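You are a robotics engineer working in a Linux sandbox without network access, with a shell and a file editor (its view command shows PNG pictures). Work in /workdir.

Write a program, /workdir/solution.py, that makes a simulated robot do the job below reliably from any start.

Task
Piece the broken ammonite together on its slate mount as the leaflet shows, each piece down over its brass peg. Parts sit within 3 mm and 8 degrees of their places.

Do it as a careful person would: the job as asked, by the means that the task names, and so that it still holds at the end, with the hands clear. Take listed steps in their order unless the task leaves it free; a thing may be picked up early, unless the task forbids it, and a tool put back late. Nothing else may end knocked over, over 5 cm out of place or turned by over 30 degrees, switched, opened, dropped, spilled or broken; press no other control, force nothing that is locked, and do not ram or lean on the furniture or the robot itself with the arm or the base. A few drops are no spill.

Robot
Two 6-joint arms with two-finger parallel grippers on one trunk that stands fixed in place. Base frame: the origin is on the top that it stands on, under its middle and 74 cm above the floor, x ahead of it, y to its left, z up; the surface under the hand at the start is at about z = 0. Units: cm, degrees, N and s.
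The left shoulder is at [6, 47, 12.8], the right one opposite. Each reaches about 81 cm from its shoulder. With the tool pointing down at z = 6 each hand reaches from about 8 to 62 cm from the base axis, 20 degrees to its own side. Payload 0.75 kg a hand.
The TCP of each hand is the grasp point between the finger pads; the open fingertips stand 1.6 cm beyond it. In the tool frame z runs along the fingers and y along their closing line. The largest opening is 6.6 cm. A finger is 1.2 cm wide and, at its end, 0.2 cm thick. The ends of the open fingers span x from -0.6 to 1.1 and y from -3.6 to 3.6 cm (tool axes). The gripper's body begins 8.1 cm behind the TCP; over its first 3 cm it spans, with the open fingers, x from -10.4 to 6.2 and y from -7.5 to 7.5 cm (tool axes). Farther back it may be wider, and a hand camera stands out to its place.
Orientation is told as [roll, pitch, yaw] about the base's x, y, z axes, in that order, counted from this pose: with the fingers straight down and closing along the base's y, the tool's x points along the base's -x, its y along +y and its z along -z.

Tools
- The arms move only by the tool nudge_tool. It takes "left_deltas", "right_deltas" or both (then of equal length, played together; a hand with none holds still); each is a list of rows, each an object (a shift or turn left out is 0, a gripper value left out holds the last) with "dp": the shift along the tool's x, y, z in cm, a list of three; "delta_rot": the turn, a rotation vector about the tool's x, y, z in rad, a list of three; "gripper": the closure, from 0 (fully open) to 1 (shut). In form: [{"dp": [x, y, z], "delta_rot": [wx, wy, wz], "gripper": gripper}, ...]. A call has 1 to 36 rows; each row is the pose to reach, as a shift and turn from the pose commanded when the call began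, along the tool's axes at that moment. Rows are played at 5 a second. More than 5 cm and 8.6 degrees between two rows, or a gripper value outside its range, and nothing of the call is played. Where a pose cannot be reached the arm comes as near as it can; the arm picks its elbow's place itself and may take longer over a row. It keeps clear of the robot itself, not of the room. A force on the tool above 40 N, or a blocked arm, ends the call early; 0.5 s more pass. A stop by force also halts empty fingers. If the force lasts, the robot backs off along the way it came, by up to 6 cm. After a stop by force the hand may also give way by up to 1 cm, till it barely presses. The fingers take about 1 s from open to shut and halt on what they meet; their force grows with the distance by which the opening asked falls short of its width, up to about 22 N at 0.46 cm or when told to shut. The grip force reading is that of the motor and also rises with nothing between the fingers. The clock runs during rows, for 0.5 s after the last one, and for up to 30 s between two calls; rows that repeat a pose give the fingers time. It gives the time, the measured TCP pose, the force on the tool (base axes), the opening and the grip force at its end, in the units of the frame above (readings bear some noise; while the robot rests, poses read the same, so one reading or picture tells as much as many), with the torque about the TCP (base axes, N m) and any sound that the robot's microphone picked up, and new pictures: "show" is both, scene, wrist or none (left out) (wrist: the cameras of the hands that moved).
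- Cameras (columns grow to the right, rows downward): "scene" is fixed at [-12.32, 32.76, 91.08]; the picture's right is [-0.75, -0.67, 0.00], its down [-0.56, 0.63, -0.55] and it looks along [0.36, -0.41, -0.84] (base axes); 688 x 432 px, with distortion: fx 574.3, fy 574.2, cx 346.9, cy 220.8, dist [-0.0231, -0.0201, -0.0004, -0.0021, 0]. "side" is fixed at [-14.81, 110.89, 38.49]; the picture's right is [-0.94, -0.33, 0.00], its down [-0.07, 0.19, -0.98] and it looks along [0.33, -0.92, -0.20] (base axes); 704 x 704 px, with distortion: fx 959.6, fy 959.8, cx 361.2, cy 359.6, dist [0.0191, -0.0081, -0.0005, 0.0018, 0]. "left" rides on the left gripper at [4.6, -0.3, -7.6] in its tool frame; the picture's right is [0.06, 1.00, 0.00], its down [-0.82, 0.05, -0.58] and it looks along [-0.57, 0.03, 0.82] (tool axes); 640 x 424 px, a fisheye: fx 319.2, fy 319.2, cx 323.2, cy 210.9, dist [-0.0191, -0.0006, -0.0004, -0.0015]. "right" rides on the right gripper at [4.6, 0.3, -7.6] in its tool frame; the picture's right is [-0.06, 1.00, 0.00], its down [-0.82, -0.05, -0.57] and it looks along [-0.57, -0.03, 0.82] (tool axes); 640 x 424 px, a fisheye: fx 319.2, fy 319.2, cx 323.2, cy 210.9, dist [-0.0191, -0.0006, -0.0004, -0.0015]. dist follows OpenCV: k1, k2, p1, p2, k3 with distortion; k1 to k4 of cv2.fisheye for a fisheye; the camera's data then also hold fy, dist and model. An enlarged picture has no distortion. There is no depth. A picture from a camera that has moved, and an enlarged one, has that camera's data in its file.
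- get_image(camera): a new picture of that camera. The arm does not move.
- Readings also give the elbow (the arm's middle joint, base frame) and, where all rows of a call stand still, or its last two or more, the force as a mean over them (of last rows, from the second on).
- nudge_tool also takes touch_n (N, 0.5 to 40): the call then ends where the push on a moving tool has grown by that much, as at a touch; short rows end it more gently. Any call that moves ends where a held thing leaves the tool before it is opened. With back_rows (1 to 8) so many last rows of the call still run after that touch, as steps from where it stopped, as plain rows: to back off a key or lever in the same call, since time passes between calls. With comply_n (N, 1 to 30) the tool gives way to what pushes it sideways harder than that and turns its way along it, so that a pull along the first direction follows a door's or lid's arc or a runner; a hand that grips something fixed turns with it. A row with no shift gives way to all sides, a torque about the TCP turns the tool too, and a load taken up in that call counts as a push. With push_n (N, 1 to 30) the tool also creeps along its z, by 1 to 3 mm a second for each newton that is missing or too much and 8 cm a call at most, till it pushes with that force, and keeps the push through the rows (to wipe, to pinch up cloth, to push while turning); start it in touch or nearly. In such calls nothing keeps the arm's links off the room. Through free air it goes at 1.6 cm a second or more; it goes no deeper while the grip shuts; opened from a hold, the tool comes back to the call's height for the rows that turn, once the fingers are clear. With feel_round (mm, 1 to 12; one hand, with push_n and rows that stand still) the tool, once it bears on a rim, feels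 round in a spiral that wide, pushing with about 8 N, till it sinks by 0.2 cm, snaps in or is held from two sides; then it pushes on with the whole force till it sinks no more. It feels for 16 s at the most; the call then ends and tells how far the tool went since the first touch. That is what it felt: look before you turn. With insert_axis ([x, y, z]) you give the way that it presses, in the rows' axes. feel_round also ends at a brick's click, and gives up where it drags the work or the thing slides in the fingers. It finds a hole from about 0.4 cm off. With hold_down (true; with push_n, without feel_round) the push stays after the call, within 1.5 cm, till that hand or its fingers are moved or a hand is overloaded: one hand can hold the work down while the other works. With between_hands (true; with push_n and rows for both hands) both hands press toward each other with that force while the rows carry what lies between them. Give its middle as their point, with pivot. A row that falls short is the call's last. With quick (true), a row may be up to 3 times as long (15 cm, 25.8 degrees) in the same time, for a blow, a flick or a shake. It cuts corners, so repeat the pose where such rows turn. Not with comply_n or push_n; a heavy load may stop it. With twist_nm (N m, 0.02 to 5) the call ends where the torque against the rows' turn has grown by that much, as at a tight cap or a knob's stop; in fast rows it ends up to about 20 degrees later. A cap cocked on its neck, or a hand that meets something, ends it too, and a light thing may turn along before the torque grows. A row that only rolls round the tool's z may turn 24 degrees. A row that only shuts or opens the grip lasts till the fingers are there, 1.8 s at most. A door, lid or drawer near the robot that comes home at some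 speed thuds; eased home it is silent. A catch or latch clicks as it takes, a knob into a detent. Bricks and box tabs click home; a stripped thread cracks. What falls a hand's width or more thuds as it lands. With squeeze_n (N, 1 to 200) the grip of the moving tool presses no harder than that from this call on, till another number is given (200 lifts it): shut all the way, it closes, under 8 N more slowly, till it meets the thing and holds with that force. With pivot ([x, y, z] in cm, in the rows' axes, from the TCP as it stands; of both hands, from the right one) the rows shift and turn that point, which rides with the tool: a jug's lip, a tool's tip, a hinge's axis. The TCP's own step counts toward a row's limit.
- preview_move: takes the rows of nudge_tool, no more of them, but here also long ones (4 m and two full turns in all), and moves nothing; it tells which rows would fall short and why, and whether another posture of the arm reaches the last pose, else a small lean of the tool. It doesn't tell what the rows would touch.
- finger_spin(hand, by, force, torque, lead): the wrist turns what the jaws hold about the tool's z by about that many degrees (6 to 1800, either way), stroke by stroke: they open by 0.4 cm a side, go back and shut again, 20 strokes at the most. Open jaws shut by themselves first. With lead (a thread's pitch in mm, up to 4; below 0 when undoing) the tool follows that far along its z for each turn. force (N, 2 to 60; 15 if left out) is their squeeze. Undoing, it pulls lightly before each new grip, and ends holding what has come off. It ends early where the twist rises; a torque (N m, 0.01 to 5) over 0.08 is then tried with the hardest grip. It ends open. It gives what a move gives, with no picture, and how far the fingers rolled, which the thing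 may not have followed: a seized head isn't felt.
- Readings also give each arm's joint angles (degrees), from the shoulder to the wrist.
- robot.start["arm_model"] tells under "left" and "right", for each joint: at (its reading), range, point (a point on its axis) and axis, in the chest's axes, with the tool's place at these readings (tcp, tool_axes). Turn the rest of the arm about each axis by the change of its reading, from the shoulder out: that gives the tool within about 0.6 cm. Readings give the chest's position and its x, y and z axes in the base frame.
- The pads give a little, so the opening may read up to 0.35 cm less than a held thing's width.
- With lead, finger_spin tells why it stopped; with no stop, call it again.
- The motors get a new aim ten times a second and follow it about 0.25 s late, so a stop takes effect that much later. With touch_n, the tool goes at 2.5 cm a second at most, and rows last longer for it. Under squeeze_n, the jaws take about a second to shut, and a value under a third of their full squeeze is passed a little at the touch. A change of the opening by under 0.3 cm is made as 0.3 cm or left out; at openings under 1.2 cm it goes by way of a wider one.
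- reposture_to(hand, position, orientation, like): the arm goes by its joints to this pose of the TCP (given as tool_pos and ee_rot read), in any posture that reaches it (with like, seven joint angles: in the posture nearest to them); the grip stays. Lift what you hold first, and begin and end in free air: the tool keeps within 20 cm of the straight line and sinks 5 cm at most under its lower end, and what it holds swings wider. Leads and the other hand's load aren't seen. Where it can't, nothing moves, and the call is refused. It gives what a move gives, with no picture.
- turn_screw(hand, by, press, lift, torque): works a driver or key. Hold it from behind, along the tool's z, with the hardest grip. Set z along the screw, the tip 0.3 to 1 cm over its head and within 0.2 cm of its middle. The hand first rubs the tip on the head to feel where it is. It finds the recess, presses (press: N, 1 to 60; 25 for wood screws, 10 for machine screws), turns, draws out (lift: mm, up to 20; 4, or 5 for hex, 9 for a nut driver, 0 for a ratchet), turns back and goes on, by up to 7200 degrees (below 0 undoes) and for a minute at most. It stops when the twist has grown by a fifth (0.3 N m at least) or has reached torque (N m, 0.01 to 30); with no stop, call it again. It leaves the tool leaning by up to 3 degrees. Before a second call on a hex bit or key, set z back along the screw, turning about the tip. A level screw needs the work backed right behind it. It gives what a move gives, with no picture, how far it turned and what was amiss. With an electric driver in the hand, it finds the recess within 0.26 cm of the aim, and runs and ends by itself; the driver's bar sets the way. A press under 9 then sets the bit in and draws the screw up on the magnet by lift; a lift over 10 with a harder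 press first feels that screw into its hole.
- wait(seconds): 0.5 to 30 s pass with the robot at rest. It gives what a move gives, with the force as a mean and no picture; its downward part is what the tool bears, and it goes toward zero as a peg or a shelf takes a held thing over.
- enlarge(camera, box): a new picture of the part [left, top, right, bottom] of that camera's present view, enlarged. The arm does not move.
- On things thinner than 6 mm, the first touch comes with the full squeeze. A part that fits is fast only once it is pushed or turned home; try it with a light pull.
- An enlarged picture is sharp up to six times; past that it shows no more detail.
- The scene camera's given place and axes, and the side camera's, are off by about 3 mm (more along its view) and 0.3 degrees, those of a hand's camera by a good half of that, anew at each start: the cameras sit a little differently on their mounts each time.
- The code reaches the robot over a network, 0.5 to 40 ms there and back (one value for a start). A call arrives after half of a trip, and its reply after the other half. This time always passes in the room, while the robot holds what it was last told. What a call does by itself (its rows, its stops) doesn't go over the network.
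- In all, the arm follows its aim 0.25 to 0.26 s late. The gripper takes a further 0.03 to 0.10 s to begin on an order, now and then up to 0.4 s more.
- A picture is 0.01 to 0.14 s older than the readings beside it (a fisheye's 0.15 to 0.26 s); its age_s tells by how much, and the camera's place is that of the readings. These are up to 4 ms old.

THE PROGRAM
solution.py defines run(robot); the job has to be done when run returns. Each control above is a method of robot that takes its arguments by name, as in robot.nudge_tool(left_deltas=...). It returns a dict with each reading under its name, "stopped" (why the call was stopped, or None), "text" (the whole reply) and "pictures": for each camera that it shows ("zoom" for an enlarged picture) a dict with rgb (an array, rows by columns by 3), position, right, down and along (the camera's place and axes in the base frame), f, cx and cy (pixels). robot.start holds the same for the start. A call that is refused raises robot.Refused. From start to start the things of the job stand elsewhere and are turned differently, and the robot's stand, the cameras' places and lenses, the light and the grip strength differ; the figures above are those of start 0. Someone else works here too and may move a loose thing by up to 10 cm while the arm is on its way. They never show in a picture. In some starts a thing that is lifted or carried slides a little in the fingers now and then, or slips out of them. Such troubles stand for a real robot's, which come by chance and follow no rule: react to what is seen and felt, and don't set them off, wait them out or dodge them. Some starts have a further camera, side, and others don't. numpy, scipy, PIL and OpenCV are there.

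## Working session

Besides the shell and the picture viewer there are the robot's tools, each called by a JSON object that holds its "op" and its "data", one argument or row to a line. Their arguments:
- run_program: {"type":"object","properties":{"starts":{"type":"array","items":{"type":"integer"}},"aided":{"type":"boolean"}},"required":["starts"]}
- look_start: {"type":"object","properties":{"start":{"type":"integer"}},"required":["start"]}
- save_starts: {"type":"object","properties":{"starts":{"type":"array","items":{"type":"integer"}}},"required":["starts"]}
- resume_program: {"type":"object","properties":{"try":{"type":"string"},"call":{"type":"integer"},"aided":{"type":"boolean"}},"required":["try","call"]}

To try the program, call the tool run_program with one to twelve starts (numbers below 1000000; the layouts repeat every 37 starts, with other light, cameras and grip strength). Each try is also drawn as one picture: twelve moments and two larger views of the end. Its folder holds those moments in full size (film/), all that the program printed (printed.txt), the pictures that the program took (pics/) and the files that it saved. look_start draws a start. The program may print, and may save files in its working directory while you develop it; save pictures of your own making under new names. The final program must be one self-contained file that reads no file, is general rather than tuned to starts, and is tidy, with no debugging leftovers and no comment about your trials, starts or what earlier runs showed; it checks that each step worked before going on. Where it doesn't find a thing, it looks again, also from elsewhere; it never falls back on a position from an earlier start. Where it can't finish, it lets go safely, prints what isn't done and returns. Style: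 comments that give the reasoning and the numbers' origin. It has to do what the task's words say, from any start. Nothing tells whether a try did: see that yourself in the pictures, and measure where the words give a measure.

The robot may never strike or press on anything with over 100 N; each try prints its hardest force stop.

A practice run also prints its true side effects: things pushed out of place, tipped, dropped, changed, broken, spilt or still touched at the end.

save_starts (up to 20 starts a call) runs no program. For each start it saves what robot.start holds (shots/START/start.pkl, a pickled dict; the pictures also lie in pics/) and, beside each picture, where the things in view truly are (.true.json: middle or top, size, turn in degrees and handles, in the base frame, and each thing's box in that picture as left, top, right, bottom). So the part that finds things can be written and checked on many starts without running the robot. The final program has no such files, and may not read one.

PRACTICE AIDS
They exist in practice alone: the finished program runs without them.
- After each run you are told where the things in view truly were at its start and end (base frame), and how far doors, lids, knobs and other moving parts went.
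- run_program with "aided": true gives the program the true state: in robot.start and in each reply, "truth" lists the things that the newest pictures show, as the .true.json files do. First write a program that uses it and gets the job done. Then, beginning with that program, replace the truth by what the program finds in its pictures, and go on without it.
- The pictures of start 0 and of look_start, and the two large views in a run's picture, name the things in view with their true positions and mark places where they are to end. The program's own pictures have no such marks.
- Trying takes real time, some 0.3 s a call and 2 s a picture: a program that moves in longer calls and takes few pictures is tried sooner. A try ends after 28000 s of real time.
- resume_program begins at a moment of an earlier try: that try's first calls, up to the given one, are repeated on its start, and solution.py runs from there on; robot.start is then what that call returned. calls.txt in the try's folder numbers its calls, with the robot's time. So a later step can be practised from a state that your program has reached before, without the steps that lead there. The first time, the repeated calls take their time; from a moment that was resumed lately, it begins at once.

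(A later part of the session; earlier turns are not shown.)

View /tmp/w.png

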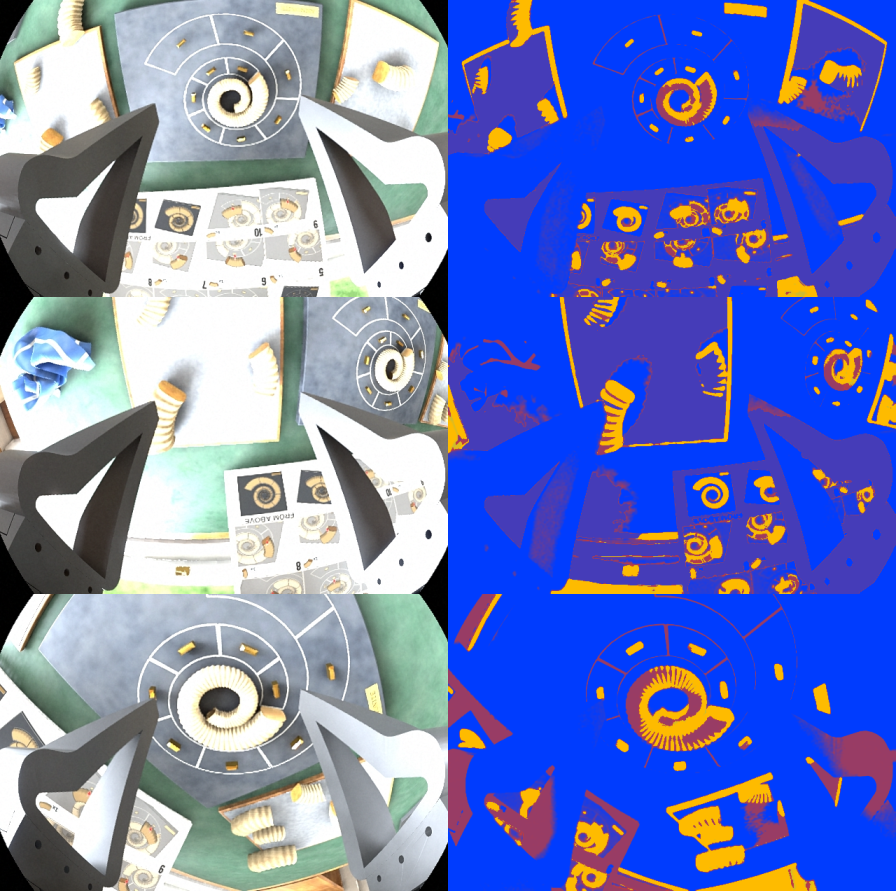

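```bash
cd /workdir && ls src dev && cat build.sh && cat src/b_vision.py
```

```text
dev:
M2.npy
base.py
cam.py
exp1.py
exp2.py
exp3.py
exp4.py
exp5.py
exp6.py
exp7.py
exp8.py
fitm.pkl
fitm.py
fitp.py
fitp2.py
hdr.py
held.txt
kin.py
lib.py
mkresume.py
mont.py
rec.py
resume.py
resume_base.py
show.py
solution_24of24.py
solution_v8.py
src_v1
src_v2
src_v3
src_v4
src_v5
src_v6
src_v7
src_v8
sum.py
t1.py
t10.py
t11.py
t11b.py
t12.py
t13.py
t14.py
t15.py
t16.py
t17.py
t18.pkl
t18.py
t19.py
t2.py
t20.py
t21.py
t22.py
t23.py
t24.py
t25.py
t26.py
t27.py
t28.py
t29.py
t3.py
t30.py
t31.py
t4.py
t40.py
t41.py
t42.py
t43.py
t5.py
t6.py
t7.py
t8.py
t9.py
t9b.py
t9c.py
t9d.py
t9e.py
v

src:
a_model.py
b_vision.py
c_arm.py
d_plan.py
e_job.py
#!/bin/bash
# usage: build.sh final | dev | exp file
cd /workdir
case $1 in
final) cat src/[a-z]_*.py | grep -v '#DEV$' > solution.py;;
dev) cat src/[a-z]_*.py $2 dev/rec.py > solution.py;;
esac
python -c "import ast;ast.parse(open('solution.py').read())"; wc -l solution.py
# ------------------------------------------------------------------------------------------- seeing

CELL, SHADOW = 0.2, 42      # the size of a map's cells, and how many a piece covers to each side
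# A fit looks for edges within these shrinking windows (pixels); see edge_misses.
FROM_AFAR, FROM_CLOSE = (10, 7, 5, 3, 2, 2), (3, 3, 3, 3, 2, 2)
# About how high a piece's middle is when it lies on a board or the slate, and on the bare table.
ON_BOARD, ON_TABLE = 2.7, 1.3


class View:
    """A picture with its camera.  `clear` marks the pixels that nothing known is covering."""
< truncated lines 200-315 >
...:, 1:-1]) <= window)
    merit = np.where((middle >= left) & (middle > right), middle * nearness, 0)
    at = np.arange(len(merit)), merit.argmax(1)
    between = 0.5 * (left - right)[at] / np.minimum((left - 2 * middle + right)[at], -1e-9)
    place = offsets[:, 1:-1][at] + np.clip(between, -1, 1) * (offsets[:, 1] - offsets[:, 0])
    return place, np.where(merit[at] > 0, middle[at], 0)


def pixel_slopes(view, pose, points, normals):
    """How far the points move along their normals (pixels) for a small twist of their pose."""
    here = view.project(apply(pose, points))
    moved = np.array([apply(pose @ from_twist(step), points) for step in 1e-4 * np.eye(6)])
    return ((view.project(moved) - here) * normals).sum(-1).T / 1e-4


def robust_step(slopes, misses, scale, drift, spread):
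    """The twist that best removes the misses, with the information that the misses hold.

    Misses beyond `scale` pixels lose their weight.  `drift` is the twist from the expected pose
    to the present one, `spread` the standard deviation of each of its six parts.
    """
    step, prior = np.zeros(6), np.diag(np.asarray(spread, float) ** -2)
    for _ in range(4):
        weights = 1 / (scale ** 2 + (misses - slopes @ step) ** 2)
        information = slopes.T @ (slopes * weights[:, None])
        step = np.linalg.solve(information + prior, slopes.T @ (weights * misses) - prior @ drift)
    return step, information


def spread_of(cm, degrees):
    return np.r_[np.broadcast_to(cm, 3), np.broadcast_to(degrees, 3) * DEG]


def mount_bodies(mount, seated, pegs=True):
    """All that stands on the slate: the core, the seated pieces and the bare pegs."""
    bodies = [CORE] + [apply(SEAT[k], ROUGH[k]) for k in seated] + (PEGS if pegs else [])
    return [apply(mount, rings) for rings in bodies]


class MountFit:
    """The mount's pose, fitted to the white outlines in one view.

    The pose may differ from the guess by about `spread`, taken about the point `anchor`.
    """

    def __init__(self, view, guess, seated, anchor, spread, windows=(8, 5, 3, 2)):
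        self.anchor = shift(*anchor)
        local = inv(self.anchor) @ guess
        points, ahead = apply(local, LINE_POINTS), apply(local, LINE_POINTS + 0.01 * LINE_ALONG)
        whiteness = view.rgb.min(2)
        pose, self.hits, self.share, self.information = self.anchor, 0, 0.0, np.zeros((6, 6))
        for window in windows:
            free = view.clear & ~view.cover(mount_bodies(pose @ local, seated), 3)
            pixels = view.project(apply(pose, points))
            seen = inside(free, pixels)
            self.expected = int(seen.sum())
            if self.expected < 5:
                self.hits, self.share = 0, 0.0
                break
            pixels = pixels[seen]
            along = view.project(apply(pose, ahead[seen])) - pixels
            normals = perpendicular(along)
            # Profiles across the lines are sampled at a quarter of each line's width.
            stride = np.maximum(0.5, 25 * norm(along) * LINE_WIDTH[seen])
            offsets = stride[:, None] * np.arange(-2 * window - 8, 2 * window + 9)
            profiles = sample(whiteness, pixels[:, None] + offsets[..., None] * normals[:, None])
            ridges = gaussian_filter1d(profiles, 1.6, 1) - gaussian_filter1d(profiles, 3.6, 1)
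            misses, strength = best_peaks(ridges, offsets, window)
            warm = sample(view.warm, (pixels + misses[:, None] * normals)[None])[0]
            found = (strength > 3) & (warm < 0.6)
            slopes = pixel_slopes(view, pose, points[seen][found], normals[found])
            step, self.information = robust_step(slopes, misses[found], window / 5,
                                                 to_twist(inv(self.anchor) @ pose), spread)
            pose = pose @ from_twist(step)
            self.hits = int((abs(misses[found] - slopes @ step) < 0.8).sum())
            self.share = self.hits / self.expected
        self.pose = pose @ local
        self.good = self.hits >= 20 and self.share > 0.75


def find_mount(view, seated, spread):
    """Search a whole view for the outlines, at every turn.  Gives a good MountFit or None."""
    cell, corner, half = 0.25, np.array([-5.0, -55.0]), 56
    grid = np.stack(np.meshgrid(np.arange(300), np.arange(440)), -1) * cell + corner
    pixels = view.project(np.dstack([grid, np.full(grid.shape[:2], SLATE_TOP)]))
    thin = cv2.morphologyEx(view.rgb.min(2), cv2.MORPH_TOPHAT, disc(4))
    warm = view.warm > 0.6
    lines = np.clip(thin / 40 - 0.3, 0, 1) * (cv2.dilate(warm.astype(np.uint8), disc(1)) == 0)
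    clear = inside(view.clear, pixels)
    lines = sample(cv2.GaussianBlur(lines, (0, 0), 1), pixels) * clear
    lines = cv2.GaussianBlur(lines, (0, 0), 1.2) - cv2.GaussianBlur(lines, (0, 0), 4)
    warm = sample(warm.astype(np.float32), pixels) * clear
    # The warm core has to stand inside the outlines; that rules out the leaflet's many lines.
    near_core = cv2.blur(warm, (45, 45))[half:-half, half:-half] > 0.05
    free = cKDTree(np.vstack([b.reshape(-1, 3) for b in mount_bodies(np.eye(4), seated)]))
    bare = LINE_POINTS[free.query(LINE_POINTS)[0] > 0.9] if seated else LINE_POINTS
    candidates = []
    for yaw in np.arange(0, 360, 5) * DEG:
        pattern = np.zeros((2 * half + 1, 2 * half + 1), np.float32)
        columns, rows = np.round(apply(turn(z=yaw), bare)[:, :2].T / cell + half).astype(int)
        pattern[rows, columns] = 1
        _, score, _, place = cv2.minMaxLoc(correlate(lines, pattern) * near_core)
        candidates.append((score, yaw, *((np.array(place) + half) * cell + corner)))
    fits = [MountFit(view, level_pose(x, y, SLATE_TOP, yaw), seated, (x, y, SLATE_TOP), spread,
                     (12, 12, 8, 8, 5, 3, 2)) for _, yaw, x, y in sorted(candidates)[-14:]]
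    fits = [fit for fit in fits if fit.good]
    return max(fits, key=lambda fit: fit.hits * fit.share, default=None)


def contour_samples(view, k, pose):
    """Where a piece's edges should show: pixels, outward normals, points on the piece, and
    which of them lie on its silhouette (the others are the rims of its broken faces)."""
    rings = SHAPE[k]
    pixels = view.project(apply(pose, rings))
    origin = pixels.min((0, 1)) - 2
    size = (pixels.max((0, 1)) + 2 - origin).max()
    zoom = min(5, 700 / size)
    mask = np.zeros((int(size * zoom) + 2,) * 2, np.uint8)
    fill_rings(mask, (pixels - origin) * zoom)
    border = max(cv2.findContours(mask, cv2.RETR_EXTERNAL, cv2.CHAIN_APPROX_NONE)[0], key=len)
    border, stride = border[:, 0].astype(float), max(1, int(2.5 * zoom))
    normals = perpendicular(gaussian_filter1d(border, 4, 0, order=1, mode="wrap")[::stride])
    edge = gaussian_filter1d(border, 2, 0, mode="wrap")[::stride] / zoom + origin
    points = rings.reshape(-1, 3)[cKDTree(pixels.reshape(-1, 2)).query(edge)[1]]
    silhouette, outer = cKDTree(edge), len(edge)
    eye = apply(inv(pose), view.pose[:3, 3])
    for end, outward in ((0, -1), (-1, 1)):
        facing = outward * np.cross(rings[end, -1] - rings[end, 0], [0, 0, 1])
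        if facing @ (eye - rings[end, 0]) > 0:
            apart = silhouette.query(pixels[end, 1:-1])[0] > 5
            edge = np.r_[edge, pixels[end, 1:-1][apart]]
            normals = np.r_[normals, perpendicular(pixels[end, 2:] - pixels[end, :-2])[apart]]
            points = np.r_[points, rings[end, 1:-1][apart]]
    seen = inside(view.clear, edge)
    return edge[seen], normals[seen], points[seen], (np.arange(len(edge)) < outer)[seen]


def edge_misses(view, edge, normals, outer, window):
    """How far along its normal each edge really lies, and whether one was found."""
    offsets = np.arange(-window - 3, window + 3.01, 0.5)
    across = edge[:, None] + offsets[:, None] * normals[:, None]
    if window > 3:      # from afar only the end of the warm colour is safe; ribs would mislead
        cooling = -gaussian_filter1d(sample(view.warm, across), 2, 1, order=1)
        misses, strength = best_peaks(cooling, offsets, window)
        found = outer & (strength > 0.1)
    else:
        slope = gaussian_filter1d(sample(view.rgb, across, cv2.INTER_CUBIC), 1.5, 1, order=1)
        contrast = np.sqrt((slope ** 2).mean(2) + 2 * (slope[..., 0] - slope[..., 2]) ** 2)
        misses, strength = best_peaks(contrast, offsets, window)
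        found = strength > 2
    return misses, found & inside(view.clear, edge + misses[:, None] * normals)


def fit_piece(views, k, pose, spread, windows=FROM_AFAR):
    """Fit piece k to its edges in the views.  Gives its pose and the share of edges that match."""
    expected, share = pose, 0.0
    for window in windows:
        slopes, misses, count = [np.zeros((0, 6))], [np.zeros(0)], 0
        for view in views:
            edge, normals, points, outer = contour_samples(view, k, pose)
            if len(edge):
                miss, found = edge_misses(view, edge, normals, outer, window)
                slopes.append(pixel_slopes(view, pose, points[found], normals[found]))
                misses.append(miss[found])
                count += len(edge)
        if count < 20:
            return pose, 0.0
        slopes, misses = np.vstack(slopes), np.concatenate(misses)
        step, _ = robust_step(slopes, misses, window / 3, to_twist(inv(expected) @ pose), spread)
        pose = pose @ from_twist(step)
        share = (abs(misses - slopes @ step) < 0.9).sum() / count
    return pose, share


def jolts(count, spread):
    """Small random poses.  A fit can catch on a rib or a shadow; a jolt shakes it loose."""
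    return map(from_twist, np.random.default_rng(0).normal(size=(count, 6)) * spread)


def turns_of(k, attitudes):
    """Poses of piece k about its middle: these attitudes at every heading."""
    return [turn(z=yaw * DEG) @ attitude @ inv(MIDDLE[k])
            for attitude in attitudes for yaw in range(0, 360, 12)]


def correlate(image, pattern):
    return cv2.matchTemplate(image, pattern.astype(np.float32), cv2.TM_CCORR)


def spot_pieces(view, kinds, attitudes, centre, extent, plane=ON_BOARD):
    """Rough (k, pose) guesses for the warm shapes within `extent` of a point.

    The view is laid out on a level plane, and matched with the shadows that pieces of these kinds
    and attitudes would throw on it from the camera.
    """
    warm, clear = view.laid_out(centre, extent, plane)
    # Burnt-out ribs are filled in; the boards' wooden rims, narrower than any piece, are wiped out.
    warm = np.where(warm > -0.5, cv2.morphologyEx(warm, cv2.MORPH_CLOSE, disc(3)), warm)
    warm = cv2.morphologyEx(warm, cv2.MORPH_OPEN, disc(3)) * clear
    shapes = (warm[SHADOW:-SHADOW, SHADOW:-SHADOW] > 0.5).astype(np.uint8)
    guesses = []
    for left, top, width, height, area in cv2.connectedComponentsWithStats(shapes)[2][1:]:
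        if not 2.5 < area * CELL ** 2 < 200:
            continue
        patch = warm[top:top + height + 2 * SHADOW, left:left + width + 2 * SHADOW]
        cells = np.dstack(np.meshgrid(range(left, left + width), range(top, top + height)))
        places = cells.reshape(-1, 2) * CELL - extent + centre
        middle = places.mean(0)
        options = [(k, shift(*middle, plane) @ pose)
                   for k in kinds for pose in turns_of(k, attitudes)]
        scores = []
        for k, pose in options:
            body = view.shadow(k, pose)
            rim = cv2.dilate(body, disc(2)) - body
            scores.append(correlate(patch, body / max(body.sum(), 1) - rim / max(rim.sum(), 1)))
        scores = np.reshape(scores, (len(options), -1)) / 2
        while scores.max() > 0.5:
            distance = norm(places - places[scores.max(0).argmax()])
            near, best = np.where(distance < 1.5, scores, 0), []
            for i in np.argsort(-near.max(1)):
                k, pose = options[i]
                if near[i].max() < near.max() - 0.25 or len(best) == 16:
                    break
                if all(k != j or angle_between(pose, other) > 35 * DEG for j, other in best):
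                    best.append((k, shift(*places[near[i].argmax()] - middle) @ pose))
            guesses += best
            scores[:, distance < 2.2] = 0
    return guesses


def spot_on_ammonite(views, k, mount):
    """Rough poses for a piece that has fallen on the ammonite, which is masked out in the views.

    Being of the same colour, it shows only where it hides the slate between and beside the whorls.
    So the best poses are those that cover the most warmth, and no slate, in all views together.
    The place is found first, then the attitude.
    """
    centre = (mount @ POLE @ shift(z=3.4))[:3, 3]
    for extent, attitudes in ((11, UPRIGHT), (4, TUMBLED)):
        steps = np.arange(1 - extent, extent - 1, extent / 20)
        places = centre + np.stack(np.meshgrid(steps, steps, np.linspace(-1.5, 1.5, 11)), -1)
        places = places.reshape(len(steps), -1, 3)
        maps = [(view, view.laid_out(centre, extent, centre[2])[0],
                 (view.cast(places, centre[2]) - centre[:2] + extent) / CELL) for view in views]
        found = []
        for pose in turns_of(k, attitudes):
            scores = sum(sample(correlate(warm, view.shadow(k, shift(*centre) @ pose)), cells)
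                         for view, warm, cells in maps)
            found.append((scores.max(), shift(*places.reshape(-1, 3)[scores.argmax()]) @ pose))
        poses = [pose for _, pose in sorted(found, key=FIRST, reverse=True)]
        centre = (poses[0] @ MIDDLE[k])[:3, 3]
    return poses[:80]


def in_sight(views, k, pose):
    return np.mean([inside(view.clear, view.project(apply(pose, ROUGH[k]))) for view in views])


def merit_of(views, k, pose, share):
    """The share of matching edges, marked down by as much of the piece as is out of sight."""
    return share * (0.6 + 0.4 * in_sight(views, k, pose))


def fitted(views, k, pose, windows=FROM_AFAR):
    """The (merit, pose) of a loose piece, fitted from a rough pose."""
    pose, share = fit_piece(views, k, pose, spread_of(1, 15), windows)
    return merit_of(views, k, pose, share), pose


def best_fit(views, k, poses, windows):
    """The best (merit, pose) of piece k in the views, from several rough poses."""
    def shaken(best):
        for jolt in jolts(10, spread_of(0.15, 8)):
            if best[0] < 0.9:
                pose = best[1] @ MIDDLE[k] @ jolt @ inv(MIDDLE[k])
                best = max(best, fitted(views, k, pose, windows[1:3] + FROM_CLOSE[2:]), key=FIRST)
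        return best

    found = sorted((fitted(views, k, pose, windows) for pose in poses), key=FIRST)
    return max(map(shaken, found[-3:]), key=FIRST, default=(0.0, None))


def locate(views, k, guesses):
    """The best (merit, pose) of piece k in all the views, from (view, pose) guesses."""
    found = sorted((fitted([view], k, pose) for view, pose in guesses), key=FIRST)
    return best_fit(views, k, [pose for _, pose in found[-10:]], FROM_AFAR)
```

```bash
cd /workdir && sed -n 1,130p src/b_vision.py
```

```text
# ------------------------------------------------------------------------------------------- seeing

CELL, SHADOW = 0.2, 42      # the size of a map's cells, and how many a piece covers to each side
# A fit looks for edges within these shrinking windows (pixels); see edge_misses.
FROM_AFAR, FROM_CLOSE = (10, 7, 5, 3, 2, 2), (3, 3, 3, 3, 2, 2)
# About how high a piece's middle is when it lies on a board or the slate, and on the bare table.
ON_BOARD, ON_TABLE = 2.7, 1.3


class View:
    """A picture with its camera.  `clear` marks the pixels that nothing known is covering."""

    def __init__(self, picture):
        self.rgb = picture["rgb"].astype(np.float32)
        self.focal = np.array([picture["f"], picture.get("fy", picture["f"])])
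        self.centre = np.array([picture["cx"], picture["cy"]])
        self.model, self.dist = picture.get("model"), picture.get("dist")
        axes = np.array([picture["right"], picture["down"], picture["along"]]).T
        self.pose = shift(*picture["position"]) @ turn(*Rotation.from_matrix(axes).as_rotvec())
        self.clear = np.zeros(self.rgb.shape[:2], bool)
        self.clear[4:-4, 4:-4] = True
        if self.model == "fisheye":     # its corners are black
            rows, columns = np.indices(self.clear.shape)
            radius = np.hypot(columns - self.centre[0], rows - self.centre[1])
            self.clear &= radius < 0.52 * self.clear.shape[1]
        self.warm = self.warmth()

    def warmth(self):
        """A map that is 1 on shell, brass and wood and -1 on slate, felt and the table.

        It goes by the red that a pixel has beyond a grey one; the divide lies midway between the
        values measured on shell and on felt.
        """
        rgb = cv2.GaussianBlur(self.rgb, (0, 0), 0.8)
        white, brightness = np.percentile(rgb[self.clear], 99.9, axis=0), rgb.mean(2) + 10
        burnt_red, _, burnt_blue = cv2.split(np.interp(rgb / white, [0.9, 0.97], [0, 1]))
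        red = rgb[..., 0] - rgb[..., 2]
        cast = brightness * np.percentile((red / brightness)[self.clear], 15)
        red = red - cast * (1 - burnt_blue) - (white[0] - white[2]) * burnt_blue
        warm = 2.5 * (red / np.interp(brightness, [10, 120, 230], [12, 40, 44]) - 1)
        # What is burnt out has lost its colour.  It is more likely shell, which is the brighter,
        # unless the patch is wider than any piece (4 cm).
        warm = np.maximum(warm, burnt_red * (1.2 + np.maximum(red, 0) / 40) - 1)
        blank = (np.minimum(burnt_red, burnt_blue) == 1).astype(np.uint8)
        patches = cv2.connectedComponents(blank)[1]
        wide = cv2.distanceTransform(blank, cv2.DIST_L2, 3) > 2 * self.focal[0] / self.pose[2, 3]
        warm[np.isin(patches, patches[wide])] = -0.45
        return np.minimum(warm, 1).astype(np.float32)

    def project(self, points):
        x, y, z = np.moveaxis((points - self.pose[:3, 3]) @ self.pose[:3, :3], -1, 0)
        if self.model == "fisheye":
            off_axis = np.hypot(x, y) + 1e-9
            angle = np.minimum(np.arctan2(off_axis, z), 1.55)   # the polynomial folds back beyond
            scale = angle * np.polyval(np.r_[self.dist[::-1], 1], angle ** 2) / off_axis
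        else:
            scale = 1 / np.maximum(z, 0.1)
        x, y = x * scale, y * scale
        if self.model == "radial":
            k1, k2, p1, p2, k3 = self.dist
            r2 = np.minimum(x * x + y * y, 1.5)
            gain = 1 + r2 * (k1 + r2 * (k2 + r2 * k3))
            x, y = (x * gain + 2 * p1 * x * y + p2 * (r2 + 2 * x * x),
                    y * gain + 2 * p2 * x * y + p1 * (r2 + 2 * y * y))
        return np.stack([x, y], -1) * self.focal + self.centre

    def cover(self, bodies, margin=0):
        """The pixels that bodies (each given as rings) cover, widened by a margin in pixels."""
        mask = np.zeros(self.clear.shape, np.uint8)
        for rings in bodies:
            fill_rings(mask, self.project(rings))
        return cv2.dilate(mask, disc(margin)) > 0

    def without(self, bodies, margin):
        """The same view with these bodies masked out."""
        view = copy.copy(self)
        view.clear = self.clear & ~self.cover(bodies, margin)
        return view

    def laid_out(self, centre, extent, height):
        """`warm` and `clear` on a level plane, in cells, with room for a shadow beyond `extent`."""
        steps = np.arange(-extent / CELL - SHADOW, extent / CELL + SHADOW) * CELL
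        x, y = np.meshgrid(steps + centre[0], steps + centre[1])
        pixels = self.project(np.dstack([x, y, np.full(x.shape, height)]))
        clear = inside(self.clear, pixels)
        return sample(self.warm, pixels) * clear, clear

    def cast(self, points, height):
        """Where the rays through these points meet a level plane."""
        eye = self.pose[:3, 3]
        return eye[:2] + (points - eye)[..., :2] * (height - eye[2]) / (points - eye)[..., 2:]

    def shadow(self, k, pose):
        """The cells that piece k covers on the level plane through its middle."""
        middle = (pose @ MIDDLE[k])[:3, 3]
        cells = np.zeros((2 * SHADOW + 1, 2 * SHADOW + 1), np.uint8)
        outline = self.cast(apply(pose, ROUGH[k]), middle[2]) - middle[:2]
        fill_rings(cells, outline / CELL + SHADOW)
        return cells


def disc(radius):
    return cv2.getStructuringElement(cv2.MORPH_ELLIPSE, (2 * radius + 1, 2 * radius + 1))


def fill_rings(mask, pixels):
    fixed = np.round(np.clip(pixels, -5000, 5000) * 16).astype(np.int32)
    for i in range(len(fixed) - 1):
        cv2.fillConvexPoly(mask, cv2.convexHull(fixed[i:i + 2].reshape(-1, 2)), 1, cv2.LINE_8, 4)


def sample(image, pixels, method=cv2.INTER_LINEAR):
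    pixels = pixels.astype(np.float32)
    return cv2.remap(image, pixels[..., 0], pixels[..., 1], method, borderMode=cv2.BORDER_REPLICATE)


def inside(mask, pixels):
    column, row = np.moveaxis(np.round(pixels).astype(int), -1, 0)
    within = (column >= 0) & (row >= 0) & (column < mask.shape[1]) & (row < mask.shape[0])
    return within & mask[row * within, column * within]


def best_peaks(response, offsets, window):
    """Place and strength of the best peak in each row; near peaks count for more than far ones."""
    left, middle, right = response[:, :-2], response[:, 1:-1], response[:, 2:]
    offsets = np.broadcast_to(offsets, response.shape)
    nearness = np.exp(-(offsets[:, 1:-1] / window) ** 2) * (abs(offsets[:, 1:-1]) <= window)
    merit = np.where((middle >= left) & (middle > right), middle * nearness, 0)
    at = np.arange(len(merit)), merit.argmax(1)
    between = 0.5 * (left - right)[at] / np.minimum((left - 2 * middle + right)[at], -1e-9)
```

```bash
cd /workdir && diff -r src dev/src_v8; ls runs | tail -5; tail -5 solution.py
```

```text
diff -r src/b_vision.py dev/src_v8/b_vision.py
26,48c26,35
<         self.warm = self.warmth()
< 
<     def warmth(self):
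<         """A map that is 1 on shell, brass and wood and -1 on slate, felt and the table.
< 
<         It goes by the red that a pixel has beyond a grey one; the divide lies midway between the
<         values measured on shell and on felt.
<         """
<         rgb = cv2.GaussianBlur(self.rgb, (0, 0), 0.8)
<         white, brightness = np.percentile(rgb[self.clear], 99.9, axis=0), rgb.mean(2) + 10
<         burnt_red, _, burnt_blue = cv2.split(np.interp(rgb / white, [0.9, 0.97], [0, 1]))
<         red = rgb[..., 0] - rgb[..., 2]
<         cast = brightness * np.percentile((red / brightness)[self.clear], 15)
<         red = red - cast * (1 - burnt_blue) - (white[0] - white[2]) * burnt_blue
<         warm = 2.5 * (red / np.interp(brightness, [10, 120, 230], [12, 40, 44]) - 1)
<         # What is burnt out has lost its colour.  It is more likely shell, which is the brighter,
<         # unless the patch is wider than any piece (4 cm).
<         warm = np.maximum(warm, burnt_red * (1.2 + np.maximum(red, 0) / 40) - 1)
<         blank = (np.minimum(burnt_red, burnt_blue) == 1).astype(np.uint8)
<         patches = cv2.connectedComponents(blank)[1]
<         wide = cv2.distanceTransform(blank, cv2.DIST_L2, 3) > 2 * self.focal[0] / self.pose[2, 3]
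<         warm[np.isin(patches, patches[wide])] = -0.45
<         return np.minimum(warm, 1).astype(np.float32)
---
>         # `warm` is 1 on shell, brass and wood and -1 on slate, felt and the table.  It goes by the
>         # red that a pixel has beyond a grey one; the divide lies midway between the values measured
>         # on shell and on felt.  What is burnt out has lost its colour, but is more likely shell.
>         red, green, blue = cv2.split(cv2.GaussianBlur(self.rgb, (0, 0), 0.8))
>         brightness = (red + green + blue) / 3 + 10
>         grey = blue + brightness * np.percentile(((red - blue) / brightness)[self.clear], 15)
>         warm = 2.5 * ((red - grey) / np.interp(brightness, [10, 120, 230], [12, 40, 44]) - 1)
>         burnt = np.interp(red / np.percentile(red[self.clear], 99.9), [0.9, 0.97], [0, 1])
>         warm = np.maximum(warm, burnt * (1.2 + np.maximum(red - grey, 0) / 40) - 1)
>         self.warm = np.minimum(warm, 1).astype(np.float32)
034_start1031
034_start1032
034_start1033
034_start1034
034_start1035
    try: _run(_Rec(robot))
    except BaseException: note(_tb.format_exc()); raise
    finally:
        _pickle.dump(_LOG,open('log.pkl','wb')); open('notes.txt','w').write('\n'.join(_TXT)+'\n')
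        print('calls',len(_LOG),'pics',sum(len(l[2]['pictures']) for l in _LOG),'cpu',round(_time.process_time()-t))
```

```bash
cd /workdir && ./build.sh dev
```

```text
1689 solution.py
```

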